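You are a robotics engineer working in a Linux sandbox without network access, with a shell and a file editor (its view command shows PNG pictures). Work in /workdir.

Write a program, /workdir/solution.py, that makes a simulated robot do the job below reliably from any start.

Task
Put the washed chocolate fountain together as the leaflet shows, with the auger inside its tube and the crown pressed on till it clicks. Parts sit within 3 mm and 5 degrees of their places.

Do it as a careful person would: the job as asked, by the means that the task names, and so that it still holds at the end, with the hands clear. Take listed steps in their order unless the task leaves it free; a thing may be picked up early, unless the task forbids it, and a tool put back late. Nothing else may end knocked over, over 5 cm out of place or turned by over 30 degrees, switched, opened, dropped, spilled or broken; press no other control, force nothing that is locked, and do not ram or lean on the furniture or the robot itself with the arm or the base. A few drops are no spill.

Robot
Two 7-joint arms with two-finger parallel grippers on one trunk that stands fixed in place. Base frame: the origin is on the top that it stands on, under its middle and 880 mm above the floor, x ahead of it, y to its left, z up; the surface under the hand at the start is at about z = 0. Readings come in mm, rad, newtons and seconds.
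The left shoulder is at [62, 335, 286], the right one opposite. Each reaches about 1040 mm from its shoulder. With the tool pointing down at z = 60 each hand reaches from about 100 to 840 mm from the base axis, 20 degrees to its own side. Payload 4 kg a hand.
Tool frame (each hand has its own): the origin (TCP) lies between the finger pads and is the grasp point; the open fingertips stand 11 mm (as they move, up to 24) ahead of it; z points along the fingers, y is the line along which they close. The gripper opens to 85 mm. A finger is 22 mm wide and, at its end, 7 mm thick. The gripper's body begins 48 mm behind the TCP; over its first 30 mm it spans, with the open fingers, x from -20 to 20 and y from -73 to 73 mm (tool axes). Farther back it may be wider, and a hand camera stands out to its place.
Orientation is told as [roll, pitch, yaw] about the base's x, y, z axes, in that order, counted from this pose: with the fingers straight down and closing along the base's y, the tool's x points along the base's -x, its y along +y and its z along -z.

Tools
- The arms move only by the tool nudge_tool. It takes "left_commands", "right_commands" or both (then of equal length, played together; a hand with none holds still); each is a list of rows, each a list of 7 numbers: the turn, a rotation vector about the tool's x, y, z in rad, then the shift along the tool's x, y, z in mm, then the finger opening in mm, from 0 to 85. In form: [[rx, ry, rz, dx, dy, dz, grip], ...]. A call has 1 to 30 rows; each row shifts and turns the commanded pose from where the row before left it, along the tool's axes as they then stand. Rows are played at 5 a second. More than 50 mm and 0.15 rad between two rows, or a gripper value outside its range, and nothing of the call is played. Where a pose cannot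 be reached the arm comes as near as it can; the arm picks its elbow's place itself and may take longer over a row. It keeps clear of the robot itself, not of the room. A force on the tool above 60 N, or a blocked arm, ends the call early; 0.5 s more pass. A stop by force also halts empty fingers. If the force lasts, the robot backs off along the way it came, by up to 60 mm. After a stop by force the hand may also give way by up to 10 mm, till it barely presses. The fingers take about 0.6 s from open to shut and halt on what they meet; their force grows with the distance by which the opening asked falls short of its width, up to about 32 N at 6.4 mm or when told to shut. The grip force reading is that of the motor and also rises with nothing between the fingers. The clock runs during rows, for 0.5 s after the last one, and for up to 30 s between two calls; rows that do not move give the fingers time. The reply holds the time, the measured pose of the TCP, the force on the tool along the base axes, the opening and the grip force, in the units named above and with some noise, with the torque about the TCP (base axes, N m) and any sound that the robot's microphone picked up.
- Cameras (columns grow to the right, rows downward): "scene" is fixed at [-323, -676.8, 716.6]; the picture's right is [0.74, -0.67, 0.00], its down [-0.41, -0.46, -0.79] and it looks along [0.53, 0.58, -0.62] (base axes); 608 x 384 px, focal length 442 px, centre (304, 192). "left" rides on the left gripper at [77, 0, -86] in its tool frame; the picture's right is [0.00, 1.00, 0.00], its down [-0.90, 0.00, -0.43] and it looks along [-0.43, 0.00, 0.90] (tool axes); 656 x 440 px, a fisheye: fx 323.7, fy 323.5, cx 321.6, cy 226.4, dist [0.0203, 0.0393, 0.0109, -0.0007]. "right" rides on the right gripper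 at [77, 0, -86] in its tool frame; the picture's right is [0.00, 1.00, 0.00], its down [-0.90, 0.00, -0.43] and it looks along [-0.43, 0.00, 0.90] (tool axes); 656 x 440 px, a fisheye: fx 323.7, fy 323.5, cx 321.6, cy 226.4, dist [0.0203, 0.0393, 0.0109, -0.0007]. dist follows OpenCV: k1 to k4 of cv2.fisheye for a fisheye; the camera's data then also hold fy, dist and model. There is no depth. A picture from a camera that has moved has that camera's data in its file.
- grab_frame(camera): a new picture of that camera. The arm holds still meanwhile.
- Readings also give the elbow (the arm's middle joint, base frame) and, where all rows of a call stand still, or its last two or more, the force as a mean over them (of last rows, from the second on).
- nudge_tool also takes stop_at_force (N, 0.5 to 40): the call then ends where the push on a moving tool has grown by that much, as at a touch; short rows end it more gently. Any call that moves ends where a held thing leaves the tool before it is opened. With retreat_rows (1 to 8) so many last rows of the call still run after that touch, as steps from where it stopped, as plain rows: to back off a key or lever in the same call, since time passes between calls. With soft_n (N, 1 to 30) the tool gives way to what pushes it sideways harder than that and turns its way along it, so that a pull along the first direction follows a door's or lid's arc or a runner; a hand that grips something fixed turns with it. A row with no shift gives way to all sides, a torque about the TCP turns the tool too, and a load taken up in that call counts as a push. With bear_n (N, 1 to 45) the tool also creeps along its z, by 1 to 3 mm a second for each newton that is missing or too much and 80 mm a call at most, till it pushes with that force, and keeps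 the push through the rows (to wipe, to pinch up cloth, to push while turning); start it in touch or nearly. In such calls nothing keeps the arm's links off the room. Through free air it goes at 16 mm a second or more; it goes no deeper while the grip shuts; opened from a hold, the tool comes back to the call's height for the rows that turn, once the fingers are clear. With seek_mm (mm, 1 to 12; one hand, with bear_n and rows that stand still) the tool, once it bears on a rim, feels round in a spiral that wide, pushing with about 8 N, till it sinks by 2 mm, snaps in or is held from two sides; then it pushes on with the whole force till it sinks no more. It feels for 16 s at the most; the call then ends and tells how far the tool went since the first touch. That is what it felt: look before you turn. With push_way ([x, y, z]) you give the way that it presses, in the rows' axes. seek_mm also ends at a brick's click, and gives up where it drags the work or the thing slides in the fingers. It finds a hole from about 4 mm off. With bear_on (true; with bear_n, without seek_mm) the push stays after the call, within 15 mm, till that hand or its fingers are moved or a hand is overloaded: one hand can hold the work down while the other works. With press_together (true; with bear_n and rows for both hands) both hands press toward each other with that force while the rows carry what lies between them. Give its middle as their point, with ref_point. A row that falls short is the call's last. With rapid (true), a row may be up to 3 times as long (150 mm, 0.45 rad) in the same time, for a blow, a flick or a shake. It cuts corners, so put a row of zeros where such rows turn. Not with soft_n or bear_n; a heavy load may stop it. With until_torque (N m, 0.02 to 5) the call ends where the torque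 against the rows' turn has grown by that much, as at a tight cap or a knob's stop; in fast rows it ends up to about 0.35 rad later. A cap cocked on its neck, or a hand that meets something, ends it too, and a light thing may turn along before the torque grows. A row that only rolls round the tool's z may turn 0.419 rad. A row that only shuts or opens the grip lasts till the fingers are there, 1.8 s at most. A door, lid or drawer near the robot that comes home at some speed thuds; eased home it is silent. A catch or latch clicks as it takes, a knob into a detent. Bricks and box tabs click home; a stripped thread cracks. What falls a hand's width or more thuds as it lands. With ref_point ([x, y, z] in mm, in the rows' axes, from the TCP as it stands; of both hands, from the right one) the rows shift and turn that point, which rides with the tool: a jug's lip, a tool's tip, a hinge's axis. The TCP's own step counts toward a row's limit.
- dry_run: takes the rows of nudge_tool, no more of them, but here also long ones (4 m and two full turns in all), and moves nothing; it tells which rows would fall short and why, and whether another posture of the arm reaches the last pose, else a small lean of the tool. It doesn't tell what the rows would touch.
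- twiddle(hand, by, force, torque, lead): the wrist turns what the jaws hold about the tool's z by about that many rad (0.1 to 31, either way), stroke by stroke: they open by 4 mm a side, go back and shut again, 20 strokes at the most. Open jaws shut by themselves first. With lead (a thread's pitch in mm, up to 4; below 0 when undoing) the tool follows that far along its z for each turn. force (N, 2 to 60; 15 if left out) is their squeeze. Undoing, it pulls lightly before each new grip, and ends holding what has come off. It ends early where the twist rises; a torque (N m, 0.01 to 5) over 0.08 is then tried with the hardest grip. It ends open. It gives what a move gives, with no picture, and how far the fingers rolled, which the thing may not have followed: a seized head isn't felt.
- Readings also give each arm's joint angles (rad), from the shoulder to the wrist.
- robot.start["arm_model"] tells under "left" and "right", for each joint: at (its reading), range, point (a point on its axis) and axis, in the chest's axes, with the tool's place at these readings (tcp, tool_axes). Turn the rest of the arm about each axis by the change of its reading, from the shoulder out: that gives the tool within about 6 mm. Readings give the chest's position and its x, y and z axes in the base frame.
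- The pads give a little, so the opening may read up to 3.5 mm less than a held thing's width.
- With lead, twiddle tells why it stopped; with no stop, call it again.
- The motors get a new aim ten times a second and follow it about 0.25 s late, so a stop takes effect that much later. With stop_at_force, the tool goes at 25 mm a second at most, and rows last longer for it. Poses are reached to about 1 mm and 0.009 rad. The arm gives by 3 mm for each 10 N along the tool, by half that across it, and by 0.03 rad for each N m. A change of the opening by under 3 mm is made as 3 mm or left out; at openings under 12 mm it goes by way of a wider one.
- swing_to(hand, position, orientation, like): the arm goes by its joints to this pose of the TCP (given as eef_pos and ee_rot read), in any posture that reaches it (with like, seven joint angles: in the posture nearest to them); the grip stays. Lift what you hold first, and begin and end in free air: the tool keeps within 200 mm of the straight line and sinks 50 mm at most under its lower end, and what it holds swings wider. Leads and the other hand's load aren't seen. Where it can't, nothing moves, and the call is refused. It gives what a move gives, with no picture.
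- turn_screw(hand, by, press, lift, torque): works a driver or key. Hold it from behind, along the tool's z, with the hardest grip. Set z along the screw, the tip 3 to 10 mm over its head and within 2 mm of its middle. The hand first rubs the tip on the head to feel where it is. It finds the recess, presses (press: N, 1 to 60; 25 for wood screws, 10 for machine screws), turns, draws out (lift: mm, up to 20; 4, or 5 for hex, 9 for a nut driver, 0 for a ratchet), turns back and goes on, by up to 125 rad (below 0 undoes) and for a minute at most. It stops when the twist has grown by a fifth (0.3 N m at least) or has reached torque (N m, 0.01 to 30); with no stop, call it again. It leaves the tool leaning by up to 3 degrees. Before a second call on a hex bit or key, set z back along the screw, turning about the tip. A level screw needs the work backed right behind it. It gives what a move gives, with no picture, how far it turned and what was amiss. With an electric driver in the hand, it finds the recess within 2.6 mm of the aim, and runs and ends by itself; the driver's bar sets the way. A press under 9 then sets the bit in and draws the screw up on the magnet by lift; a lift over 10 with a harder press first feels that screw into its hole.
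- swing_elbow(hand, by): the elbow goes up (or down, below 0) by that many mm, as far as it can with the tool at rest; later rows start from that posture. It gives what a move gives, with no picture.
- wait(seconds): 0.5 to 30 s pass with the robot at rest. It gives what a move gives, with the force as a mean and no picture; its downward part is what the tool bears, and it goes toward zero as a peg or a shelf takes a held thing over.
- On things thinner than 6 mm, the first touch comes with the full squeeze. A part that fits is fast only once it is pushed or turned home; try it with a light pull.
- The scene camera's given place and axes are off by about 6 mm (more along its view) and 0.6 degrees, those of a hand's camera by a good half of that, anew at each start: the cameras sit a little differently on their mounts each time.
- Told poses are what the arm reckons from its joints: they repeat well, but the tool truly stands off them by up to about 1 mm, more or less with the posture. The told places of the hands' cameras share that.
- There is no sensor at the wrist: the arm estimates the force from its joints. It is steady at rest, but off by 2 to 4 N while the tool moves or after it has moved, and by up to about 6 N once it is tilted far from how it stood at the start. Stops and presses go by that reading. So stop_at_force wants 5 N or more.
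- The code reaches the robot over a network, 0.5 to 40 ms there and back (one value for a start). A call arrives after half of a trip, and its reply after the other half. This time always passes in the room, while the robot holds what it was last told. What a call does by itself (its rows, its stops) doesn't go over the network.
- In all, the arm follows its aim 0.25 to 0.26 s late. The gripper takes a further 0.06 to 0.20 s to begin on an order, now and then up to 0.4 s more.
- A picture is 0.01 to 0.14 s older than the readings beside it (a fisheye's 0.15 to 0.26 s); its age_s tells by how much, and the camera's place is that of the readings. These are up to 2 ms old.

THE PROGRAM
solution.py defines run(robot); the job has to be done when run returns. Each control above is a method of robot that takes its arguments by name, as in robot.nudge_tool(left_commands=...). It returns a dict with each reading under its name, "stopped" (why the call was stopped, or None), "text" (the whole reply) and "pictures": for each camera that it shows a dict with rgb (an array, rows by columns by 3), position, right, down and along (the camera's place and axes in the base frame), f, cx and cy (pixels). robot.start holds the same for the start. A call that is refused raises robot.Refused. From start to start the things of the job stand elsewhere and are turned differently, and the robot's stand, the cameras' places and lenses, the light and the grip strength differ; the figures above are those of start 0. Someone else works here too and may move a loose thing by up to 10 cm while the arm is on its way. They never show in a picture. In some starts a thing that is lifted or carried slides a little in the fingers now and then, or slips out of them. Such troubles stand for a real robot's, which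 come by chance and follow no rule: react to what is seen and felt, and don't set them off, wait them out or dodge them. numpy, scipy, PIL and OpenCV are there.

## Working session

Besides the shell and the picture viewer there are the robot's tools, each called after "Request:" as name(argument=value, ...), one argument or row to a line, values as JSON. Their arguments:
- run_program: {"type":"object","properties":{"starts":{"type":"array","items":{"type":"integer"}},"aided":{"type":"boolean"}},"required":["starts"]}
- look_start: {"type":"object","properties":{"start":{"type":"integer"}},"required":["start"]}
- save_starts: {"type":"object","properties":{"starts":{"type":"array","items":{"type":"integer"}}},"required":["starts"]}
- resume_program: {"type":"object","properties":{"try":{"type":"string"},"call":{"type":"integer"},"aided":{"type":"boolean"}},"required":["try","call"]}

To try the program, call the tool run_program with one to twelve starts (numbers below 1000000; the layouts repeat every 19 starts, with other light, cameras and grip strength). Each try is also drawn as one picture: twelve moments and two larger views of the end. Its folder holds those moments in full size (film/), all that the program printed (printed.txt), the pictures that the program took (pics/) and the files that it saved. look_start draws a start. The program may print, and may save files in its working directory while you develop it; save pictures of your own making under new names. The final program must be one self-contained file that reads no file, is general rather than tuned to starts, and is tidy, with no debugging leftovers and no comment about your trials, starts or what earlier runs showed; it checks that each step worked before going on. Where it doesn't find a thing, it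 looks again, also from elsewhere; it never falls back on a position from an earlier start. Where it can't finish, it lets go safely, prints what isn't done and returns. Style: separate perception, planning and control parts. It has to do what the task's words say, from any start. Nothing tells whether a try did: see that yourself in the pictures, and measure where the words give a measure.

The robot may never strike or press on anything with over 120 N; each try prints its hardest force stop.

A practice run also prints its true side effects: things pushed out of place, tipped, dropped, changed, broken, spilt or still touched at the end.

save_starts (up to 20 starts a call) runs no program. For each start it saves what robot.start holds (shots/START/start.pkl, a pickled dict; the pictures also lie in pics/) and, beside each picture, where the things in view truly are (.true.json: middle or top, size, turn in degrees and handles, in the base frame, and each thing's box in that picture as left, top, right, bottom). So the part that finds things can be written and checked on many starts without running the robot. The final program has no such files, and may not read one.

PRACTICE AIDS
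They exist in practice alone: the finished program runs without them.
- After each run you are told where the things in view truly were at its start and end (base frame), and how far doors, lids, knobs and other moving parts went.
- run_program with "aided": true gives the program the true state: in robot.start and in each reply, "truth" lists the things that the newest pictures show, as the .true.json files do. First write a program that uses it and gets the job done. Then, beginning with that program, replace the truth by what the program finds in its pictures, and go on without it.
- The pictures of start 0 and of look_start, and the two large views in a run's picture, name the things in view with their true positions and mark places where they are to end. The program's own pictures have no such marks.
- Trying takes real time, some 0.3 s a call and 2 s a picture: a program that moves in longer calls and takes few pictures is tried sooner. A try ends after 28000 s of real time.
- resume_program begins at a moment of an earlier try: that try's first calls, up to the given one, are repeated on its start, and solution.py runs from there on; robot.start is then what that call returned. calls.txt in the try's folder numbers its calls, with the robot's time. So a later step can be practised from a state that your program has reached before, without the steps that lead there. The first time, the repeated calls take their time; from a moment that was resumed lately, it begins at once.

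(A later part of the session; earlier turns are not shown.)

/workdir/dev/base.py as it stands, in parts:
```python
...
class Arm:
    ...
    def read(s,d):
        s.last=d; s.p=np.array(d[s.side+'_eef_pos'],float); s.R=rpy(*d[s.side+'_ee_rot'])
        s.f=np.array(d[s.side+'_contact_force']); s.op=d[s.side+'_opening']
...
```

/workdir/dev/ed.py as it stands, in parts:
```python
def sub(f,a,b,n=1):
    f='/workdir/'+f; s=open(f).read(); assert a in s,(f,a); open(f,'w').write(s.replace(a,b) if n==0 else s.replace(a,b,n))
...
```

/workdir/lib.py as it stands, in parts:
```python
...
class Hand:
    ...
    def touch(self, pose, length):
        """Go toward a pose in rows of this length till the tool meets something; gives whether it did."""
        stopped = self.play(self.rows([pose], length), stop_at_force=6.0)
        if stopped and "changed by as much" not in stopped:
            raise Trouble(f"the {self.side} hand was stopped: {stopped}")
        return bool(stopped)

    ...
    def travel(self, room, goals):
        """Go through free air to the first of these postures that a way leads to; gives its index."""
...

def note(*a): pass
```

```bash
cd /workdir && sed -n 1440,1920p solution.py
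```

```text
    def __init__(self):
        self.stack, self.loose, self.crockery, self.snags = [], {}, [], []
        self.mislaid = dict.fromkeys(ORDER)          # parts to look for, each as last seen, or None

    @property
    def bodies(self):
        return [*self.stack, *self.loose.values(), *self.crockery, *self.snags]

    @property
    def unfitted(self):
        return [shape for shape in ORDER if not self.in_stack(shape)]

    def others(self, shape):
        return [body for body in self.bodies if body.shape is not shape]

    def in_stack(self, shape):
        return next((body for body in self.stack if body.shape is shape), None)

    def mislay(self, shape, last_seen=None):
        self.mislaid[shape] = self.loose.pop(shape, last_seen)

    def lay(self, body):
        """Note where a loose part is."""
        before = self.mislaid.pop(body.shape, None) or self.loose.get(body.shape)
        self.loose[body.shape] = right_way_up(body, before) if before else body

    def seat(self, shape):
        """Note that a part is home in the fountain."""
        self.mislaid.pop(shape, None)
        self.stack.append(Body(shape, self.site(shape).foot))

    def floor(self, but=None):
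        """How high the hands keep on their ways: over all that is loose, but for this part."""
        tall = [body.shape for body in self.loose.values() if body.top[2] > Room.ABOVE_LOW - 20]
        tall += [shape for shape in self.mislaid if shape.long]
        return Room.ABOVE_ALL if set(tall) - {but} else Room.ABOVE_LOW

    def site(self, shape):
        """The place of a part in the fountain."""
        middle = self.in_stack(shape.guide).top
        return Site(np.array([middle[0], middle[1], shape.seat]), shape.entry, list(self.stack))

    def loose_on_fountain(self):
        return next((body for body in self.loose.values() if norm((body.middle - self.stack[0].foot)[:2]) < 30), None)

    def fallen_on(self, shape):
        """The loose parts that lie against this one, or it itself if it lies."""
        body = self.loose.get(shape)
        return body and [other.shape for other in self.loose.values() if other.tilt > 1 and body.distance(
            other.at(np.linspace(0, other.shape.height, 20)[:, None])).min() < other.shape.radius + 4]

# ======================================================================================
# Control
# ======================================================================================

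class Trouble(Exception):
    """A step did not go as planned; the job looks again and tries it anew."""


class NoWay(Trouble):
    """An arm cannot get to where it was to go."""


TROUBLES = (Trouble, ValueError, LookupError)    # the last two: pictures or plans that gave nothing to work on


class Hand:
    """One arm with its gripper and camera."""

    def __init__(self, robot, side):
        self.robot, self.side = robot, side
        start = robot.start
        self.chain = Chain(start["arm_model"][side], np.array(start["chest position"]),
                           np.array(start["chest axes"]))
        self.sign = np.sign(self.chain.shoulder[1])
        self.mount = Mount()
        self.load = None                             # the part that it holds, in the tool frame
        self.parked = False
        self.heard_click = False
        self._read(start)
        self.grip = float(np.clip(self.opening, 0, 85))

    def _read(self, reply):
        self.reply = reply
        sounds = " ".join(line for line in reply["text"].splitlines() if line.startswith("heard"))
        self.heard_click |= "snap" in sounds or "click" in sounds
        if self.side + "_eef_pos" in reply:
            self.tcp = np.array(reply[self.side + "_eef_pos"], float)
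            self.tool = Rotation.from_euler("xyz", reply[self.side + "_ee_rot"]).as_matrix() @ TOOL_DOWN
            self.q = np.array(reply[self.side + "_joint angles"], float)
            self.opening = float(reply[self.side + "_opening"])

    def _call(self, control, **arguments):
        """Call one of the robot's controls; gives why it was stopped, or None."""
        try:
            self._read(getattr(self.robot, control)(**arguments))
        except self.robot.Refused as refusal:
            raise NoWay(f"the {self.side} arm refused a move: {refusal}") from None
        if self.slipped:
            raise Trouble(f"the {self.load.shape.name} slipped out of the {self.side} hand")
        return self.reply.get("stopped")

    @property
    def slipped(self):
        return bool(self.load) and abs(self.opening - self.load.shape.width) > 9

    @property
    def carried(self):
        return self.load.moved(self.tool, self.tcp)

    @property
    def balls(self):
        return np.vstack([hand_balls(self.opening), *([load_balls(self.load)] if self.load else [])])

    @property
    def fingertips(self):
        half = self.opening / 2 + 4
        return self.tcp + np.array([[0, y, fingertip(self.opening) - 3] for y in (-half, half)]) @ self.tool.T

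    def outline(self, q):
        """Balls that cover the whole arm in a posture."""
        tcp, tool, points, _ = self.chain.forward(q)
        on_tool = placed_balls(self.balls, tcp, tool)
        return np.vstack([on_tool[on_tool[:, 3] > 10], arm_balls(points)])

    def rows(self, poses, length=40.0, angle=0.145):
        rows, now = [], (self.tcp, self.tool)
        for pose in poses:
            for step in steps_between(now, pose, length, angle):
                twist, shift = turn_vector(now[1].T @ step[1]), now[1].T @ (step[0] - now[0])
                rows.append([*map(float, twist), *map(float, shift), self.grip])
                now = step
        return rows

    def play(self, rows, **options):
        """Play rows; gives why they were stopped, or None."""
        for first in range(0, len(rows), 30):
            stopped = self._call("nudge_tool", **{self.side + "_commands": rows[first:first + 30]}, **options)
            if stopped:
                return stopped
        return None

    def move(self, *poses, length=40.0):
        """Straight moves through free air."""
        stopped = self.play(self.rows(poses, length))
        if stopped:
            raise Trouble(f"the {self.side} hand was stopped: {stopped}")
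        if norm(self.tcp - poses[-1][0]) > 12:
            raise NoWay(f"the {self.side} hand fell short of its aim")

    def shift(self, by):
        self.move((self.tcp + by, self.tool), length=25.0)

    def touch(self, pose, length):
        """Go toward a pose in rows of this length till the tool meets something; gives whether it did."""
        stopped = self.play(self.rows([pose], length), stop_at_force=6.0)
        if stopped and "changed by as much" not in stopped:
            raise Trouble(f"the {self.side} hand was stopped: {stopped}")
        return bool(stopped)

    def feel(self, shift, length):
        met = self.touch((self.tcp + shift, self.tool), length)
        return met

    def ease_down(self, tcp, tool):
        """Come down on a pose in short steps, averaging out how far the arm strays from its aim."""
        met = self.touch((tcp + 6 * UP, tool), 4.0)
        for step, height in enumerate((6, 4, 2), start=2):
            miss, twist = tcp + height * UP - self.tcp, turn_vector(tool @ self.tool.T)
            met = met or self.touch((self.tcp + miss / step - 2 * UP, turn(twist / step) @ self.tool), 4.0)
        return met

    def press(self, force):
        """Push straight down with this force for a moment, then ease off."""
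        self.play([[0.0] * 6 + [self.grip]] * 7, bear_n=force, push_way=(-UP @ self.tool).tolist())

    def rise(self, height):
        """Go straight up till the hand and its load are above this height."""
        tcp, tool = raised(self.tcp, self.tool, self.balls, height)
        if tcp[2] > self.tcp[2] + 1:
            self.move((self.tcp + UP * min(24, tcp[2] - self.tcp[2]) / 2, tool), (tcp, tool), length=24.0)

        self.grip = float(opening)
        self.play([[0.0] * 6 + [self.grip]] * 2)

    def swing(self, goal):
        """Go by the joints to a posture, in short swings that keep to the straight joint move."""
        start = self.q
        count = int(np.ceil((np.abs(goal - start) / [1.5, 0.8, 1.5, 0.8, 1.5, 1.0, 3.0]).max()))
        for q in np.linspace(start, goal, count + 1)[1:]:
            tcp, tool = self.chain.forward(q)[:2]
            angles = Rotation.from_matrix(tool @ TOOL_DOWN).as_euler("xyz")
            stopped = self._call("swing_to", hand=self.side, position=tcp.tolist(), orientation=angles.tolist(),
                                 like=q.tolist())
            if stopped:
                raise Trouble(f"the {self.side} arm was stopped: {stopped}")

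    def travel(self, room, goals):
        """Go through free air to the first of these postures that a way leads to; gives its index."""
        self.parked, tried = False, []
        for index, goal in enumerate(goals):
            if len(tried) >= 6 or any(np.abs(goal - other)[:6].max() < 0.4 for other in tried):
                continue
            tried.append(goal)
            room_used = room.down_to(np.array([self.q, goal]), self.balls)
            try:
                for via in room_used.route(self.q, goal, self.balls) or ():
                    poses = room_used.glide(self.q, via, self.balls)
                    if poses:
                        self.move(*poses, length=48.0)
                    if np.abs(self.q - via).max() > 0.6 or not poses:
                        self.swing(via)
                    if np.array_equal(via, goal):
                        return index
            except NoWay:
                continue
        raise NoWay(f"the {self.side} arm found no way to its aim")

    def shoot(self):
        """A picture from the hand's camera, once the arm has come to rest."""
        time.sleep(0.35)
        self._call("grab_frame", camera=self.side)
        return Shot(self.reply["pictures"][self.side], self.mount, self.tcp, self.tool, self.opening)


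class Arms:
    """Both arms: one works while the other waits at its own end of the counter."""

    def __init__(self, robot, scene):
        self.scene = scene
        self.hands = [Hand(robot, "left"), Hand(robot, "right")]

    def other(self, hand):
        return self.hands[hand is self.hands[0]]

    def room(self, hand, shape=None):
        """The room of a hand that is to deal with this part."""
        other = self.other(hand)
        wide_load = hand.load and hand.load.shape is BOWL    # it starts clear of the tall parts, and leaves them
        floor = Room.ABOVE_LOW if wide_load else self.scene.floor(shape)
        return Room(hand.chain, self.scene.bodies, other.outline(other.q), floor)

    def cleared_room(self, hand, shape):
        """The same, as it will be once the other arm is parked."""
        room, other = self.room(hand, shape), self.other(hand)
        if not other.parked:
            for q in plan_parking(self.room(other), other.q, other.balls)[:1]:
                room.other_arm = other.outline(q)
        return room

    def draw_back(self):
        """Bring the hands out from under the shelf."""
        for hand in self.hands:
            if hand.tcp[0] > 270:
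                hand.move((np.r_[270, hand.tcp[1:]], hand.tool))

    def lift(self, hand, floor=None):
        """Go straight up to where a hand and its load are free to travel, or as far as the shelf allows."""
        room = self.room(hand)
        room = replace(room, floor=floor or room.floor)
        height = room.lift_height(hand.tcp)
        tcp, tool = raised(hand.tcp, hand.tool, hand.balls, height)
        (leg,), _ = rehearse(hand.chain, hand.q[None], [(tcp[None], tool[None])])
        headroom = room.headroom(np.vstack([hand.q, leg[:, 0]]), hand.balls)
        free_share = np.cumprod(headroom[1:] > min(2, headroom[0] - 1)).mean()
        hand.rise(height - (1 - free_share) * (tcp[2] - hand.tcp[2]))

    def park(self, hand):
        if not hand.parked:
            room = self.room(hand)
            hand.travel(room, plan_parking(room, hand.q, hand.balls))
            hand.parked = True

    def use(self, hand, shape=None):
        """Clear the way for a hand; gives its room."""
        self.park(self.other(hand))
        return self.room(hand, shape)

    def look(self, target, distance, azimuth=None, slant=0.1, hand=None):
        """A shot of the target by this hand, or else by the nearer empty one; None if out of reach."""
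        hand = hand or min(self.hands, key=lambda h: (bool(h.load), -h.sign * target[1]))
        room = replace(self.use(hand), floor=Room.ABOVE_ALL)
        try:
            self.lift(hand, room.floor)
            hand.travel(room, plan_view(room, hand.q, hand.balls, np.asarray(target, float), distance, azimuth, slant))
        except NoWay:
            return None
        return hand.shoot()

    def looks(self, target, distance, azimuths, slant=0.1, hand=None):
        return list(filter(None, (self.look(target, distance, azimuth, slant, hand) for azimuth in azimuths)))


class Scout:
    """Moves the cameras about to find things, and keeps the scene up to date."""

    FAR, CLOSE = 400.0, 290.0

    def __init__(self, arms, scene):
        self.arms, self.scene = arms, scene
        self.surveyed = False
        self.turns = itertools.cycle((0.0, 0.9, -0.9, 1.6, -0.5))    # each new search looks from elsewhere

    def sweep(self, hand, turned=0.0):
        """Shots that cover a hand's half of the counter."""
        shots = [self.arms.look((300, y * hand.sign, 0), self.FAR, (azimuth + turned) * hand.sign, hand=hand)
                 for y, azimuth in ((520, 0.4), (340, 0.0), (130, -0.3))]
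        return list(filter(None, shots))

    def view_counter(self, point, further):
        """Shots of the counter about a point, and so many more from ever farther along it."""
        offsets = (0, -150, 150, -300, 300)[:1 + 2 * further]
        return [shot for y in sorted({np.clip(point[1] + offset, -400, 400) for offset in offsets})
                for shot in self.arms.looks(np.array([270.0, y, 0.0]), self.FAR, (None,))]

    def calibrate(self, hand, base, shots):
        """Look at the motor base from two sides, and learn from it how the hand's camera sits."""
        shots += self.arms.looks(base.middle, self.CLOSE, hand.sign * np.array([-1.7, 0.4]), hand=hand)
        return fit([base], [resting_prior(base)], shots, (7, 6, 5) + COARSE, calibrate=True)[0]

    def find_base(self):
        """Sweep the counter with both hands and find the motor base; gives the shots."""
        shots = []
        for turned, (first, second) in ((0.0, self.arms.hands), (0.9, self.arms.hands[::-1])):
            shots += self.sweep(first, turned)
            for guess in guesses([Body(BASE, np.zeros(3))], [Overhead(shot) for shot in shots], COUNTER, 2):
                base = self.calibrate(first, guess, shots)
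                if base.score > LIKELY:
                    shots += self.sweep(second, turned)
                    self.scene.stack = [self.calibrate(second, base, shots)]
                    return shots
                for hand in self.arms.hands:
                    hand.mount.error = np.zeros(6)
        raise Trouble("the motor base was not found")

    def survey(self):
        """Find everything, and learn how the cameras sit."""
        shots = self.find_base()
        overheads = [Overhead(shot) for shot in shots]
        for shape in (BOWL, LARGE, MIDDLE, SMALL, CROWN, COLLAR):
            self.choose(shape, find(shape, shots, overheads, self.scene.bodies))
        bodies = self.scene.bodies
        priors = [resting_prior(body) if levelled(body) else near(body, 10, 4, 0.15) for body in bodies]
        base, *loose = fit(bodies, priors, shots, (2.5, 2) + FINE, calibrate=True)
        self.scene.stack, self.scene.loose = [base], {body.shape: body for body in loose}
        overheads = [Overhead(shot) for shot in shots]
        self.scene.crockery = find_beaker(shots, overheads, self.scene.bodies)
        area = COUNTER
        for body in find(AUGER, shots, overheads, self.scene.bodies)[:1]:
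            area = around(body.middle, 243) if body.score > LIKELY else area
        for shape in (TUBE, AUGER):                  # they were stood to dry side by side
            self.choose(shape, find(shape, shots, overheads, self.scene.bodies, area))

    def inspect(self, body):
        """Close shots of what may be this part.  If it lies, it shows best from its ends; the auger from its sides."""
        if body.tilt < 1:
            return self.arms.looks(body.middle, self.CLOSE, (-0.8, 0.8), 0.3)
        along = np.arctan2(body.axis[1], body.axis[0])
        if body.shape is AUGER:
            return self.arms.looks(body.middle, self.CLOSE, along + np.array([0.5, -0.5]) * np.pi, 0.25)
        return self.arms.looks(body.middle, self.CLOSE, along + np.array([0, np.pi]), 0.6)

    def choose(self, shape, candidates, fallen=False):
        """Take one of these for the part, after a closer look if in doubt; gives whether it did."""
        rivals = [body for body in candidates[:3] if body.score > max(0.18, 0.65 * candidates[0].score)]
        doubtful = rivals[1:] or fallen or any(body.tilt > 1 for body in rivals)
        if rivals and rivals[0].score > (SURE if doubtful else CLEAR - 0.02) and (shape.long or rivals[0].tilt < 1):
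            self.scene.lay(rivals[0])
            return True
        found = []
        for body in rivals:
            if all(other.score < SURE - 0.05 and norm(other.middle - body.middle) > 40 for other in found):
                shots = self.inspect(body)
                found += find(shape, shots, [Overhead(shot) for shot in shots], self.scene.others(shape),
                              around(body.middle, 80), body, fallen)[:1]
        found = [body for body in found if body.score > (LIKELY if shape.long else CLEAR)]
        if found:
            self.scene.lay(max(found, key=lambda b: b.score))
        return bool(found)

    def catch_up(self):
        """Find whatever is not yet known, or is no longer where it was seen."""
        scene = self.scene
        if not scene.stack:
            self.arms.draw_back()
            self.survey()
        if BASE in scene.mislaid:
            self.search_fountain()
            del scene.mislaid[BASE]
        for shape, last_seen in list(scene.mislaid.items()):
            self.search(shape, last_seen)
        if not self.surveyed:
            scene.loose[TUBE], self.surveyed = right_way_up(scene.loose[TUBE], scene.loose[AUGER]), True

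    def search(self, shape, last_seen):
        """Find a part anew: first near where it was last seen, then all over the counter."""

        def among(shots, area, fallen=False):
            overheads, others = [Overhead(shot) for shot in shots], self.scene.others(shape)
            return self.choose(shape, find(shape, shots, overheads, others, area, None, fallen), fallen)

        turned = next(self.turns)
        if last_seen:
            spot, site_shots = last_seen.middle * [1, 1, 0], []
            if shape is self.scene.unfitted[0] and norm(spot - self.scene.stack[0].foot) < 60:
                seated = self.scene.site(shape).at(shape.seat + shape.height / 2)
                site_shots = self.arms.looks(seated, self.CLOSE, turned + np.array([-0.8, 0.8]), 0.5)
                if self.see_on_site(shape, site_shots, CLEAR):
                    return
            if among(self.arms.looks(spot, self.FAR, turned + np.array([-1.2, 1.2]), 0.25), around(spot, 200), True):
                return
            if site_shots and self.see_on_site(shape, site_shots, LIKELY - 0.04 * shape.long):
                return
        side = last_seen.middle[1] if last_seen else 0
        for hand in sorted(self.arms.hands, key=lambda h: -h.sign * side):
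            if among(self.sweep(hand, turned), COUNTER):
                return
        raise Trouble(f"the {shape.name} was not found")

    def search_fountain(self):
        """Find the fountain anew, near where it stood."""
        stack = self.scene.stack
        marker = stack[:2][-1]
        shots = self.arms.looks(marker.middle, self.FAR, (-0.7, 0.7))
        rough = guesses([Body(marker.shape, marker.foot * UP)], [Overhead(shot) for shot in shots],
                        around(marker.foot, 160), 3)
        shifts = [(body.foot - marker.foot) * [1, 1, 0] for body in rough]
        rest = [body for body in stack if body is not marker]
        found = [fit([body], [resting_prior(body)], shots, COARSE, [other.shifted(shift) for other in rest])[0]
                 for body, shift in zip(rough, shifts)]
        best = max(found, key=lambda b: b.score, default=None)
        if not best or best.score < LIKELY:
            raise Trouble("the fountain was not found")
        stack[:] = [body.shifted((best.foot - marker.foot) * [1, 1, 0]) for body in stack]

    def see_loose(self, body, shots):
        """Learn from the shots, the newest last, just where a loose part is; gives its pose."""
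        others = self.scene.others(body.shape)
        seen = refine(body, shots, others)
        if seen.score < 0.28 or norm(seen.middle - body.middle) > 12 or not still_there(seen, shots[-1], others):
            raise Trouble(f"the {body.shape.name} is not where it was")
        self.scene.lay(seen)
        return seen

    def see_load(self, hand):
        """Take a shot and learn from it how the hand holds its part; gives the shot."""
        shot, carried = hand.shoot(), hand.carried
        seen = find_held(carried, shot)
        if seen.score > 0.25:
            overturned = seen.shape is COLLAR and seen.axis @ hand.tool[:, 2] > 0.3
            hand.load = (seen.flipped() if overturned else seen).in_tool(hand.tcp, hand.tool)
        shot.carried = [hand.carried]
        return shot

    def see_stack(self, shots, guide):
        """Learn from shots just where the fountain and its guiding part stand."""
        stack = self.scene.stack
        marker = stack[:2][-1]
        seen, = fit([marker], [near(marker, 10, 0.7, 0.003)], shots, (6, 5) + COARSE, self.scene.others(marker.shape))
        if seen.score < 0.25:
            self.scene.mislay(BASE)
            raise Trouble("the fountain is not where it was")
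        stack[:] = [body.shifted((seen.foot - marker.foot) * [1, 1, 0]) for body in stack]
        index = [body.shape for body in stack].index(guide)
        seen, = fit([stack[index]], [near(stack[index], 2, 0.7, 0.008)], shots, COARSE[2:], self.scene.others(guide))
        if seen.score > 0.25:
            stack[index] = Body(guide, np.r_[seen.top[:2], guide.seat])

    def see_on_site(self, shape, shots, least, caught_too=True):
        """Learn from shots whether a part is on its seat, or caught above it; gives whether it is."""
        site = self.scene.site(shape)
        seen = find_on_site(shape, site, shots)
        if seen.score > least and site.holds(seen):
            self.scene.seat(shape)
        elif seen.score > CLEAR and caught_too:
            self.scene.lay(seen)
        else:
            return False
        return True
```

```bash
cd /workdir && sed -n 1920,2210p solution.py
```

```text
SEARCH_STEPS = [np.zeros(3)] * 2 + [r * heading(2.4 * k) for k, r in enumerate(np.linspace(0.8, 2.6, 14))]


class Job:
    """Puts the fountain together, part by part."""

    MOST_STEPS = 30                                  # spent on one part before the job is given up

    def __init__(self, robot):
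        self.scene = Scene()
        self.arms = Arms(robot, self.scene)
        self.scout = Scout(self.arms, self.scene)
        self.taken_from, self.failed_leans = {}, {shape: [] for shape in ORDER}
        self.dead_ends, self.presses = Counter(), 0
        self.crown_clicked = self.tube_has_lain = self.tube_upside_down = False

    def plan(self, body, sites):
        """The best hand to bring a part to one of the sites, and its ways."""
        plans = []
        for hand in sorted(self.arms.hands, key=lambda h: -h.sign * body.middle[1]):
            if not plans or plans[0][0] > 1.8:
                room = self.arms.cleared_room(hand, body.shape)
                ways = plan_pick(room, hand.q, body, sites, self.failed_leans[body.shape])
                if ways:
                    plans.append((ways[0][0] + 0.6 * (hand.sign * body.middle[1] < 0), hand, ways))
        if not plans:
            self.scene.snags.clear()
            self.dead_ends[body.shape] += 1
            raise NoWay(f"neither hand can take the {body.shape.name}")
        return min(plans, key=lambda plan: plan[0])[1:]

    def pick(self, shape, sites):
        """Take a loose part so that it can be put on one of the sites, and lift it; gives hand and site."""
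        try:
            hand, ways = self.plan(self.scene.loose[shape], sites)
            room = self.arms.use(hand, shape)
            hand.set_grip(shape.width + SPARE_OPENING)
            cost, _, grasp, site = ways[hand.travel(room, [way[1] for way in ways])]
            self.failed_leans[shape].append(grasp.lean)
            self.grip(hand, grasp)
        except Trouble:
            self.scene.mislay(shape)
            raise
        body = self.scene.loose.pop(shape)
        held = body.in_tool(hand.tcp, hand.tool)
        hand.load = Body(shape, held.foot * [1, 0, 1], unit(held.axis * [1, 0, 1]))
        self.taken_from.setdefault(shape, body.middle * [1, 1, 0])
        self.scene.snags.clear()
        self.failed_leans[shape].clear()
        del self.dead_ends[shape]
        shift = way_out(body, self.scene.bodies)
        if shift[:2].any():
            hand.shift(shift)
        self.arms.lift(hand)
        return hand, site

    def grip(self, hand, grasp):
        """Close in on a loose part, looking at it twice on the way, and shut the fingers on it."""
        shape, shots = grasp.body.shape, []
        for back in grasp.stand_offs:
            hand.move(grasp.pose(back), length=30.0)
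            shots.append(hand.shoot())
            grasp.body = self.scout.see_loose(grasp.body, shots)
        hand.move(grasp.pose(back - 3))
        tcp, tool = grasp.pose()
        if hand.feel(tcp - hand.tcp, 5.0) and norm(hand.tcp - tcp) > 5:
            self.scene.snags += [Body(SNAG, tip - 8 * UP) for tip in hand.fingertips]
            hand.move(grasp.pose(back))
            raise Trouble(f"the fingers met something on their way to the {shape.name}")
        if norm(hand.tcp - tcp) > 1.0:
            hand.move((tcp, tool))
        hand.set_grip(0)
        excess = hand.opening - shape.width
        if not -4 < excess < 2.2:
            hand.set_grip(shape.width + SPARE_OPENING)
            self.scene.snags += [Body(SNAG, tip - 8 * UP) for tip in hand.fingertips if excess > 0]
            hand.move(grasp.pose(back))
            raise Trouble(f"the fingers did not close on the {shape.name} alone")

    def carry(self, hand):
        """Bring a held part over the fountain, looking at the fountain on the way."""
        shape = hand.load.shape
        shot = self.scout.see_load(hand)
        room, site = self.arms.use(hand), self.scene.site(shape)
        goals = plan_approach(room, hand.q, shot, hand.load, site, self.scene.in_stack(shape.guide))
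        hand.travel(room, goals)
        self.scout.see_stack([self.scout.see_load(hand)], shape.guide)
        hand.move(carrying_pose(hand.load, self.scene.site(shape).above(room), hand.tool), length=25.0)

    def lower(self, hand, site):
        """Lower a held part onto its site, feeling round for the way in where it catches."""
        shape, height = hand.load.shape, site.entry
        hand.move(carrying_pose(hand.load, site.at(height + 14), hand.tool), length=25.0)
        for count, step in enumerate(SEARCH_STEPS):
            met = False
            if count % 4 == 0 or count == 1:
                self.scout.see_load(hand)
                met = hand.ease_down(*carrying_pose(hand.load, site.at(height + 3) + step, hand.tool))
            else:
                hand.shift(step - SEARCH_STEPS[count - 1])
            lowest = lowest_reach(hand.load, site)
            end = lowest - 4 * (lowest < site.foot[2] + 1)
            for level, length in ((max(height - 6, end), 2.0), (end + 12, 5.0), (end, 2.0)):
                left = hand.carried.foot[2] - level
                met = met or left > 1 and hand.feel(-left * UP, length)
            height = hand.carried.foot[2]
            if height < lowest + shape.slack + 0.4 * count or shape is CROWN and hand.heard_click:
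                return
            if height > site.entry + 2:              # nothing stands that high: the part has slid down
                hand.load, height = hand.load.shifted((site.entry + 1 - height) * UP @ hand.tool), site.entry + 1
            hand.shift(4 * UP)
        raise Trouble(f"the {shape.name} did not go onto its place")

    def let_go(self, hand):
        shape, hand.load = hand.load.shape, None
        hand.set_grip(shape.width + SPARE_OPENING)

    def spare_sites(self, body, lying=False):
        """Places on the counter for a part, best first: a long one is stood there, or else laid down."""
        shape = body.shape
        if not shape.long and shape in self.taken_from:
            return [Site(self.taken_from[shape], 22.0, [])]
        near_to = np.array([280.0, np.clip(body.middle[1], -280, 280), 0.0])
        if self.scene.in_stack(AUGER):
            near_to = (near_to + self.taken_from[BOWL]) / 2
        shots, sites = self.scout.view_counter(near_to, self.dead_ends[shape]), []
        for radius, count in ((shape.radius, 0 if lying else 4), (LYING.radius - 8, 3 * shape.long)):
            spots, flat = free_spots(shots, self.scene.bodies, radius, near_to)[:count], radius > shape.radius
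            sites += [Site(spot, 12.0, [], 0.4 * k + 3 * flat, flat) for k, spot in enumerate(spots)]
        if not sites:
            self.dead_ends[shape] += 1
            raise NoWay(f"there is no place to put the {shape.name} down")
        return sites

    def set_down(self, hand, sites):
        """Put a held part on the first of these places on the counter that the hand can reach."""
        self.scout.see_load(hand)
        room = self.arms.use(hand)
        for site in [*sites, replace(sites[0], lying=True)]:
            goals, _ = plan_placing(room, hand.q, hand.load, site)
            if len(goals):
                break
        hand.travel(room, goals)
        self.scout.see_load(hand)
        held = site.standing(hand.load)
        hand.move(carrying_pose(held, site.at(site.entry + 18), hand.tool), length=25.0)
        if not hand.ease_down(*carrying_pose(held, site.at(site.entry), hand.tool)):
            hand.feel(-(site.entry + 8) * UP, 2.0)
        self.scene.loose[hand.load.shape] = levelled(hand.carried) or hand.carried
        self.let_go(hand)
        self.arms.lift(hand)

    def put_aside(self, shape, lying=False):
        hand, site = self.pick(shape, self.spare_sites(self.scene.loose[shape], lying))
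        self.set_down(hand, [site])

    def take_apart(self):
        """One step toward turning the tube over: take the top part off; in the end lay the tube down."""
        scene = self.scene
        body = scene.loose_on_fountain()
        if not body and scene.in_stack(TUBE):
            body = scene.stack.pop()
            scene.loose[body.shape] = body
        if body:
            self.put_aside(body.shape)
            return
        if scene.loose[TUBE].tilt < 1:
            self.put_aside(TUBE, lying=True)
        scene.loose[TUBE], self.tube_upside_down = scene.loose[TUBE].flipped(), False

    def fit_part(self, shape):
        """Fetch a part, put it on the fountain and see that it is home."""
        hand = next((hand for hand in self.arms.hands if hand.load), None)
        hand = hand or self.pick(shape, [self.scene.site(shape)])[0]
        self.carry(hand)
        site = self.scene.site(shape)
        hand.heard_click = False
        self.lower(hand, site)
        if shape is CROWN:
            hand.press(14.0)
            self.crown_clicked = hand.heard_click
        self.scene.mislay(shape, hand.carried)
        self.let_go(hand)
        self.arms.lift(hand, max(self.scene.floor(shape), site.entry, shape.seat + shape.height + 7))
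        if shape is AUGER:                           # it shows faintly from here; its touch has told
            self.scene.seat(shape)
        else:
            self.scout.see_on_site(shape, [hand.shoot()], CLEAR, caught_too=False)

    def press_crown(self):
        """Press the crown home with the corners of the fingertips on its rim."""
        site, opening = self.scene.site(CROWN), 2 * CROWN.radius - 10
        for hand, lean in itertools.product(sorted(self.arms.hands, key=lambda h: h.parked), LEANS[1:4]):
            axis = np.array([np.sin(lean), 0, -np.cos(lean)])
            under_tips = Body(CROWN, [-11, 0, fingertip(opening)] - CROWN.height * axis, axis)
            room = self.arms.use(hand)
            goals, _ = plan_placing(room.without(CROWN), hand.q, under_tips, site, 15 * axis)
            if len(goals):
                break
        hand.set_grip(opening)
        hand.travel(room, goals)
        self.scout.see_stack([hand.shoot()], CROWN)
        site = replace(site, foot=self.scene.in_stack(CROWN).foot)
        hand.heard_click = False
        if not hand.ease_down(*carrying_pose(under_tips, site.at(site.entry), hand.tool)):
            hand.feel(-(site.entry - CROWN.seat + 4) * UP, 2.0)
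        hand.press(36.0)
        self.crown_clicked, self.presses = hand.heard_click, self.presses + 1
        # The crown clicks onto one end of the tube alone, and a fallen tube may have been stood wrongly.
        self.tube_upside_down = self.tube_has_lain and self.presses == 2 and not self.crown_clicked
        hand.play(hand.rows([(hand.tcp + 8 * UP, hand.tool)], 2.0))
        self.arms.lift(hand, site.entry + CROWN.height + 7)

    def recover(self, keep=None):
        """After a trouble: see what the hands still hold, get clear, and set down all but `keep`."""
        for hand in self.arms.hands:
            if hand.load:
                with suppress(Trouble):
                    hand.set_grip(0)
                if hand.slipped:
                    self.scene.mislay(hand.load.shape, hand.carried)
                    self.let_go(hand)
            self.arms.lift(hand)
        for hand in self.arms.hands:
            if hand.load and hand.load.shape is not keep:
                self.set_down(hand, self.spare_sites(hand.carried))

    def step(self):
        """Do the next thing that is to be done."""
        scene = self.scene
        if scene.mislaid or not self.scout.surveyed:
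            self.scout.catch_up()
        elif self.tube_upside_down:
            self.take_apart()
        elif not scene.unfitted:
            self.press_crown()
        elif fallen := scene.fallen_on(scene.unfitted[0]):
            self.tube_has_lain |= fallen[0] is TUBE
            self.put_aside(fallen[0])
        else:
            self.fit_part(scene.unfitted[0])

    def work(self):
        """Do the job; after each trouble, get clear, look again and try anew."""
        steps, setbacks, troubled = Counter(), Counter(), False
        while self.scene.unfitted or not self.crown_clicked and self.presses < 4:
            shape = next(iter(self.scene.unfitted), None)
            steps[shape] += 1
            if steps[shape] > self.MOST_STEPS:
                return
            try:
                if troubled:
                    self.recover(keep=shape if setbacks[shape] % 2 and not self.tube_upside_down else None)
                troubled = False
                self.step()
            except TROUBLES as trouble:
                print("Trouble:", trouble)
                setbacks[shape] += 1
                troubled = True

    def finish(self):
        """Leave the hands empty and clear of the fountain, and tell what is not done."""
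        for step in (self.recover, self.put_down_anywhere, *(partial(self.arms.park, h) for h in self.arms.hands)):
            try:
                step()
            except TROUBLES as trouble:
                print("Trouble:", trouble)
        undone = [f"the {shape.name} is not fitted" for shape in self.scene.unfitted]
        undone += [] if self.crown_clicked else ["the crown has not clicked home"]
        print("Not done: " + "; ".join(undone) if undone else "The fountain is put together.")

    def put_down_anywhere(self):
        """Lower whatever is still held onto what lies under it, and let go."""
        for hand in self.arms.hands:
            if hand.load:
                hand.feel(-min(hand.carried.foot[2], hand.carried.top[2]) * UP, 5.0)
                self.let_go(hand)
                self.arms.lift(hand)


def run(robot):
    job = Job(robot)
    job.work()
    job.finish()
```

```bash
cd /workdir && grep -n -B2 -A2 '#dbg$' src/*.py | cut -c1-170 | head -220
```

```text
src/30_find.py-353-    """Whether this shot alone shows the body at its pose."""
src/30_find.py-354-    seen = on_streak(fit([body], [near(body, 1, 1, 0.02)], [shot], FINE, others)[0], [shot])
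src/30_find.py:355:    note('still', seen.score, 'of', body.score)  #dbg
src/30_find.py-356-    return seen.score > max(0.2, 0.55 * body.score) and norm(seen.middle - body.middle) < 8
src/30_find.py-357-
--
src/46_transfer.py-233-            break
src/46_transfer.py-234-        postures, costs = plan_placing(room, start, held, site, aside)
src/46_transfer.py:235:        note('CARRY aside', aside, dislike, costs[:1])  #dbg
src/46_transfer.py-236-        ways += zip(dislike + costs + 0.004 * norm(room.chain.forward(postures)[0] - here), postures)
src/46_transfer.py-237-    return [q for _, q in sorted(ways, key=lambda way: way[0])]
--
src/60_hand.py-39-            self.tool = Rotation.from_euler("xyz", reply[self.side + "_ee_rot"]).as_matrix() @ TOOL_DOWN
src/60_hand.py-40-            self.q = np.array(reply[self.side + "_joint angles"], float)
src/60_hand.py:41:            self.force = np.array(reply[self.side + "_contact_force"], float)  #dbg
src/60_hand.py-42-            self.opening = float(reply[self.side + "_opening"])
src/60_hand.py-43-
--
src/60_hand.py-111-
src/60_hand.py-112-    def feel(self, shift, length):
src/60_hand.py:113:        start = self.tcp  #dbg
src/60_hand.py-114-        met = self.touch((self.tcp + shift, self.tool), length)
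src/60_hand.py:115:        note('feel', shift, '->', self.tcp - start, 'F', self.force, met)  #dbg
src/60_hand.py-116-        return met
src/60_hand.py-117-
--
src/60_hand.py-122-            miss, twist = tcp + height * UP - self.tcp, turn_vector(tool @ self.tool.T)
src/60_hand.py-123-            met = met or self.touch((self.tcp + miss / step - 2 * UP, turn(twist / step) @ self.tool), 4.0)
src/60_hand.py:124:        note('ease', self.tcp - tcp, np.degrees(turn_vector(self.tool @ tool.T)), met)  #dbg
src/60_hand.py-125-        return met
src/60_hand.py-126-
--
src/60_hand.py-128-        """Push straight down with this force for a moment, then ease off."""
src/60_hand.py-129-        self.play([[0.0] * 6 + [self.grip]] * 7, bear_n=force, push_way=(-UP @ self.tool).tolist())
src/60_hand.py:130:        note('pressed', force, self.force, self.heard_click)  #dbg
src/60_hand.py-131-
src/60_hand.py-132-    def rise(self, height):
--
src/64_scout.py-35-            for guess in guesses([Body(BASE, np.zeros(3))], [Overhead(shot) for shot in shots], COUNTER, 2):
src/64_scout.py-36-                base = self.calibrate(first, guess, shots)
src/64_scout.py:37:                note('base', guess.score, base)  #dbg
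src/64_scout.py-38-                if base.score > LIKELY:
src/64_scout.py-39-                    shots += self.sweep(second, turned)
--
src/64_scout.py-54-        base, *loose = fit(bodies, priors, shots, (2.5, 2) + FINE, calibrate=True)
src/64_scout.py-55-        self.scene.stack, self.scene.loose = [base], {body.shape: body for body in loose}
src/64_scout.py:56:        note('calibrated', base, *loose, *[hand.mount.error * [1, 1, 1, 57, 57, 57] for hand in self.arms.hands])  #dbg
src/64_scout.py-57-        overheads = [Overhead(shot) for shot in shots]
src/64_scout.py-58-        self.scene.crockery = find_beaker(shots, overheads, self.scene.bodies)
src/64_scout.py:59:        note('beaker', *self.scene.crockery)  #dbg
src/64_scout.py-60-        area = COUNTER
src/64_scout.py-61-        for body in find(AUGER, shots, overheads, self.scene.bodies)[:1]:
--
src/64_scout.py-75-    def choose(self, shape, candidates, fallen=False):
src/64_scout.py-76-        """Take one of these for the part, after a closer look if in doubt; gives whether it did."""
src/64_scout.py:77:        note('candidates', *candidates[:3])  #dbg
src/64_scout.py-78-        rivals = [body for body in candidates[:3] if body.score > max(0.18, 0.65 * candidates[0].score)]
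src/64_scout.py-79-        doubtful = rivals[1:] or fallen or any(body.tilt > 1 for body in rivals)
--
src/64_scout.py-87-                found += find(shape, shots, [Overhead(shot) for shot in shots], self.scene.others(shape),
src/64_scout.py-88-                              around(body.middle, 80), body, fallen)[:1]
src/64_scout.py:89:                note('  closer', *found)  #dbg
src/64_scout.py-90-        found = [body for body in found if body.score > (LIKELY if shape.long else CLEAR)]
src/64_scout.py-91-        if found:
--
src/64_scout.py-106-        if not self.surveyed:
src/64_scout.py-107-            scene.loose[TUBE], self.surveyed = right_way_up(scene.loose[TUBE], scene.loose[AUGER]), True
src/64_scout.py:108:            note('way up', scene.loose[TUBE], scene.loose[TUBE].axis)  #dbg
src/64_scout.py-109-
src/64_scout.py-110-    def search(self, shape, last_seen):
src/64_scout.py-111-        """Find a part anew: first near where it was last seen, then all over the counter."""
src/64_scout.py:112:        note('SEARCH', shape.name, last_seen)  #dbg
src/64_scout.py-113-
src/64_scout.py-114-        def among(shots, area, fallen=False):
--
src/64_scout.py-145-        found = [fit([body], [resting_prior(body)], shots, COARSE, [other.shifted(shift) for other in rest])[0]
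src/64_scout.py-146-                 for body, shift in zip(rough, shifts)]
src/64_scout.py:147:        note('fountain', *found)  #dbg
src/64_scout.py-148-        best = max(found, key=lambda b: b.score, default=None)
src/64_scout.py-149-        if not best or best.score < LIKELY:
--
src/64_scout.py-155-        others = self.scene.others(body.shape)
src/64_scout.py-156-        seen = refine(body, shots, others)
src/64_scout.py:157:        note('seen', seen, seen.middle - body.middle)  #dbg
src/64_scout.py-158-        if seen.score < 0.28 or norm(seen.middle - body.middle) > 12 or not still_there(seen, shots[-1], others):
src/64_scout.py-159-            raise Trouble(f"the {body.shape.name} is not where it was")
--
src/64_scout.py-165-        shot, carried = hand.shoot(), hand.carried
src/64_scout.py-166-        seen = find_held(carried, shot)
src/64_scout.py:167:        note('load', seen, 'change', (seen.foot - carried.foot) @ hand.tool, np.degrees((seen.axis - carried.axis) @ hand.tool))  #dbg
src/64_scout.py-168-        if seen.score > 0.25:
src/64_scout.py-169-            overturned = seen.shape is COLLAR and seen.axis @ hand.tool[:, 2] > 0.3
--
src/64_scout.py-177-        marker = stack[:2][-1]
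src/64_scout.py-178-        seen, = fit([marker], [near(marker, 10, 0.7, 0.003)], shots, (6, 5) + COARSE, self.scene.others(marker.shape))
src/64_scout.py:179:        note('marker', seen, seen.foot - marker.foot)  #dbg
src/64_scout.py-180-        if seen.score < 0.25:
src/64_scout.py-181-            self.scene.mislay(BASE)
--
src/64_scout.py-184-        index = [body.shape for body in stack].index(guide)
src/64_scout.py-185-        seen, = fit([stack[index]], [near(stack[index], 2, 0.7, 0.008)], shots, COARSE[2:], self.scene.others(guide))
src/64_scout.py:186:        note('guide', seen, seen.top - stack[index].top)  #dbg
src/64_scout.py-187-        if seen.score > 0.25:
src/64_scout.py-188-            stack[index] = Body(guide, np.r_[seen.top[:2], guide.seat])
--
src/64_scout.py-192-        site = self.scene.site(shape)
src/64_scout.py-193-        seen = find_on_site(shape, site, shots)
src/64_scout.py:194:        note('ON SITE', seen, seen.foot - site.foot, site.holds(seen))  #dbg
src/64_scout.py-195-        if seen.score > least and site.holds(seen):
src/64_scout.py-196-            self.scene.seat(shape)
--
src/70_job.py-39-            hand.set_grip(shape.width + SPARE_OPENING)
src/70_job.py-40-            cost, _, grasp, site = ways[hand.travel(room, [way[1] for way in ways])]
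src/70_job.py:41:            note('PICK', shape.name, hand.side, 'cost', cost, 'lean', grasp.lean, 'depth', grasp.depth, 'toward', grasp.toward, 'foot' * grasp.from_foot,
src/70_job.py-42-            self.failed_leans[shape].append(grasp.lean)
src/70_job.py-43-            self.grip(hand, grasp)
--
src/70_job.py-54-        shift = way_out(body, self.scene.bodies)
src/70_job.py-55-        if shift[:2].any():
src/70_job.py:56:            note('way out', shift)  #dbg
src/70_job.py-57-            hand.shift(shift)
src/70_job.py-58-        self.arms.lift(hand)
--
src/70_job.py-72-            hand.move(grasp.pose(back))
src/70_job.py-73-            raise Trouble(f"the fingers met something on their way to the {shape.name}")
src/70_job.py:74:        note('at grip', (hand.tcp - tcp) @ tool)  #dbg
src/70_job.py-75-        if norm(hand.tcp - tcp) > 1.0:
src/70_job.py-76-            hand.move((tcp, tool))
src/70_job.py-77-        hand.set_grip(0)
src/70_job.py:78:        note('gripped', hand.opening, hand.force, (hand.tcp - tcp) @ tool)  #dbg
src/70_job.py-79-        excess = hand.opening - shape.width
src/70_job.py-80-        if not -4 < excess < 2.2:
--
src/70_job.py-111-                met = met or left > 1 and hand.feel(-left * UP, length)
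src/70_job.py-112-            height = hand.carried.foot[2]
src/70_job.py:113:            note('LOWERED', shape.name, 'step', step, 'foot', hand.carried.foot - site.foot, 'lowest', lowest - site.foot[2])  #dbg
src/70_job.py-114-            if height < lowest + shape.slack + 0.4 * count or shape is CROWN and hand.heard_click:
src/70_job.py-115-                return
--
src/70_job.py-134-        for radius, count in ((shape.radius, 0 if lying else 4), (LYING.radius - 8, 3 * shape.long)):
src/70_job.py-135-            spots, flat = free_spots(shots, self.scene.bodies, radius, near_to)[:count], radius > shape.radius
src/70_job.py:136:            note('spots', radius, *spots)  #dbg
src/70_job.py-137-            sites += [Site(spot, 12.0, [], 0.4 * k + 3 * flat, flat) for k, spot in enumerate(spots)]
src/70_job.py-138-        if not sites:
--
src/70_job.py-156-            hand.feel(-(site.entry + 8) * UP, 2.0)
src/70_job.py-157-        self.scene.loose[hand.load.shape] = levelled(hand.carried) or hand.carried
src/70_job.py:158:        note('SET DOWN', self.scene.loose[hand.load.shape])  #dbg
src/70_job.py-159-        self.let_go(hand)
src/70_job.py-160-        self.arms.lift(hand)
--
src/70_job.py-264-                self.step()
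src/70_job.py-265-            except TROUBLES as trouble:
src/70_job.py:266:                note('TROUBLE', trouble if isinstance(trouble, Trouble) else 'CRASH ' + traceback.format_exc()[-900:])  #dbg
src/70_job.py-267-                print("Trouble:", trouble)
src/70_job.py-268-                setbacks[shape] += 1
```

```bash
cd /workdir && cat dev/undef.py; python3 -m pyflakes solution.py 2>&1 | head; python3 -m pycodestyle --max-line-length=120 solution.py 2>&1 | head
```

```text
"""poor man's lint: undefined globals, unused top-level names, long lines"""
import ast,builtins,sys,re
src=open(sys.argv[1] if len(sys.argv)>1 else '/workdir/solution.py').read(); t=ast.parse(src)
stores={n.id for n in ast.walk(t) if isinstance(n,ast.Name) and not isinstance(n.ctx,ast.Load)}
stores|={n.name for n in ast.walk(t) if isinstance(n,(ast.FunctionDef,ast.ClassDef,ast.ExceptHandler))}|{n.arg for n in ast.walk(t) if isinstance(n,ast.arg)}
stores|={(a.asname or a.name) for n in ast.walk(t) if isinstance(n,(ast.Import,ast.ImportFrom)) for a in n.names}
print('undefined',{n.id for n in ast.walk(t) if isinstance(n,ast.Name)}-stores-set(dir(builtins)))
attrs={n.attr for n in ast.walk(t) if isinstance(n,ast.Attribute) and isinstance(n.ctx,ast.Load)}
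loads={n.id for n in ast.walk(t) if isinstance(n,ast.Name) and isinstance(n.ctx,ast.Load)}|attrs
print('unused',sorted(s for s in (stores|{n.attr for n in ast.walk(t) if isinstance(n,ast.Attribute)})-loads if s and not s.startswith('_')))
print('long',[i+1 for i,l in enumerate(src.split('\n')) if len(l)>120 and not l.endswith('#dbg')])
python3.13: No module named pyflakes
python3.13: No module named pycodestyle
```

```bash
cd /workdir && sed -n 40,43p src/70_job.py && cat > dev/p35.py <<'EOF'
from ed import *
sub('src/60_hand.py','''        start = self.tcp  #dbg
        met = self.touch((self.tcp + shift, self.tool), length)
        note('feel', shift, '->', self.tcp - start, 'F', self.force, met)  #dbg
        return met
''','''        """Shift the tool, as `touch` does, till it meets something; gives whether it did."""
        start = self.tcp  #dbg
        met = self.touch((self.tcp + shift, self.tool), length)  #dbg
        note('feel', shift, '->', self.tcp - start, 'F', self.force, met)  #dbg
        return met  #dbg
        return self.touch((self.tcp + shift, self.tool), length)
''')
sub('src/70_job.py','cost, _, grasp, site = ways[hand.travel(room, [way[1] for way in ways])]','*_, grasp, site = ways[hand.travel(room, [way[1] for way in ways])]')
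sub('src/70_job.py',"'cost', cost,","'cost', _[0],")
EOF
cd dev && python3 p35.py && cd .. && cat > build.sh <<'EOF'
#!/bin/sh
# lib.py: all with notes; solution.py: debug build, or with "final" the clean one
cd /workdir; cat src/*.py > lib.py
if [ "$1" = final ]; then grep -v '#dbg$' lib.py | python3 -c "
import re,sys
s=sys.stdin.read()
s=re.sub(r'\n{4,}','\n\n\n',s)
s=re.sub(r'(?<=[^\n=])\n\n(# =====)',r'\n\n\n\1',s)
s=re.sub(r'(# =====+\n)\n(class |def )',r'\1\n\n\2',s)
sys.stdout.write(s)" > solution.py; else cat lib.py dev/dbg.py $1 > solution.py; fi
printf '\ndef note(*a): pass\n' >> lib.py
EOF
./build.sh final && python3 dev/undef.py && python3 -c "import solution" && grep -n -B3 -A5 '^# ====.*' solution.py | cut -c1-100 | head -120; grep -n "note\|dbg\|truth" solution.py
```

```text
            cost, _, grasp, site = ways[hand.travel(room, [way[1] for way in ways])]
            note('PICK', shape.name, hand.side, 'cost', cost, 'lean', grasp.lean, 'depth', grasp.depth, 'toward', grasp.toward, 'foot' * grasp.from_foot, 'low' * (grasp.run_up < 50), 'lay' * bool(site.lying))  #dbg
            self.failed_leans[shape].append(grasp.lean)
            self.grip(hand, grasp)
undefined set()
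unused ['run']
long []
19-from scipy.spatial.transform import Rotation
20-
21-
22:# ======================================================================================
23-# Geometry
24:# ======================================================================================
25-
26-UP = np.array([0.0, 0.0, 1.0])
27-TOOL_DOWN = np.diag([-1.0, 1.0, -1.0])      # the tool's axes at roll = pitch = yaw = 0
28-
29-
--
90-    return np.sqrt(57.15 ** 2 - (np.asarray(opening) / 2 - 5.3) ** 2) - 33.0
91-
92-
93:# ======================================================================================
94-# The parts
95:# ======================================================================================
96-
97-BLANK, UNSEEN, ROUND, SHARP = -1, 0, 1, 2    # how a corner of a section shows; BLANK: nor does t
98-
99-
100-class Shape:
--
277-ORDER = (BOWL, AUGER, TUBE, COLLAR, LARGE, MIDDLE, SMALL, CROWN)
278-
279-
280:# ======================================================================================
281-# Perception: pictures and the fitting of outlines
282:# ======================================================================================
283-
284-
285-class Mount:
286-    """How a hand's camera truly sits, against its told place: shift and turn in its own axes.""
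287-
--
472-    return bodies
473-
474-
475:# ======================================================================================
476-# Perception: finding the parts
477:# ======================================================================================
478-
479-SUPPORTS = (0.0, 8.0)                            # the counter, and a board on it
480-HEAPS = (6.0, 62.0, 25.0, 82.0)                  # a fallen part may lie on other parts, or in t
481-COUNTER = np.array([[100.0, -675.0], [505.0, 675.0]])
482-FLAT = np.pi / 2                                 # the tilt of a part that lies on its side
--
837-    return body.flipped() if wrong else body
838-
839-
840:# ======================================================================================
841-# Planning: arms, clearances and ways
842:# ======================================================================================
843-
844-
845-class Chain:
846-    """The kinematics of one arm, for batches of postures."""
847-
--
1491-            other.at(np.linspace(0, other.shape.height, 20)[:, None])).min() < other.shape.radi
1492-
1493-
1494:# ======================================================================================
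1495-# Control
1496:# ======================================================================================
1497-
1498-
1499-class Trouble(Exception):
1500-    """A step did not go as planned; the job looks again and tries it anew."""
1501-
```

```bash
cd /workdir && cp solution.py dev/solution_035.py && cp -r src dev/src_035
```

```text
(no output)
```

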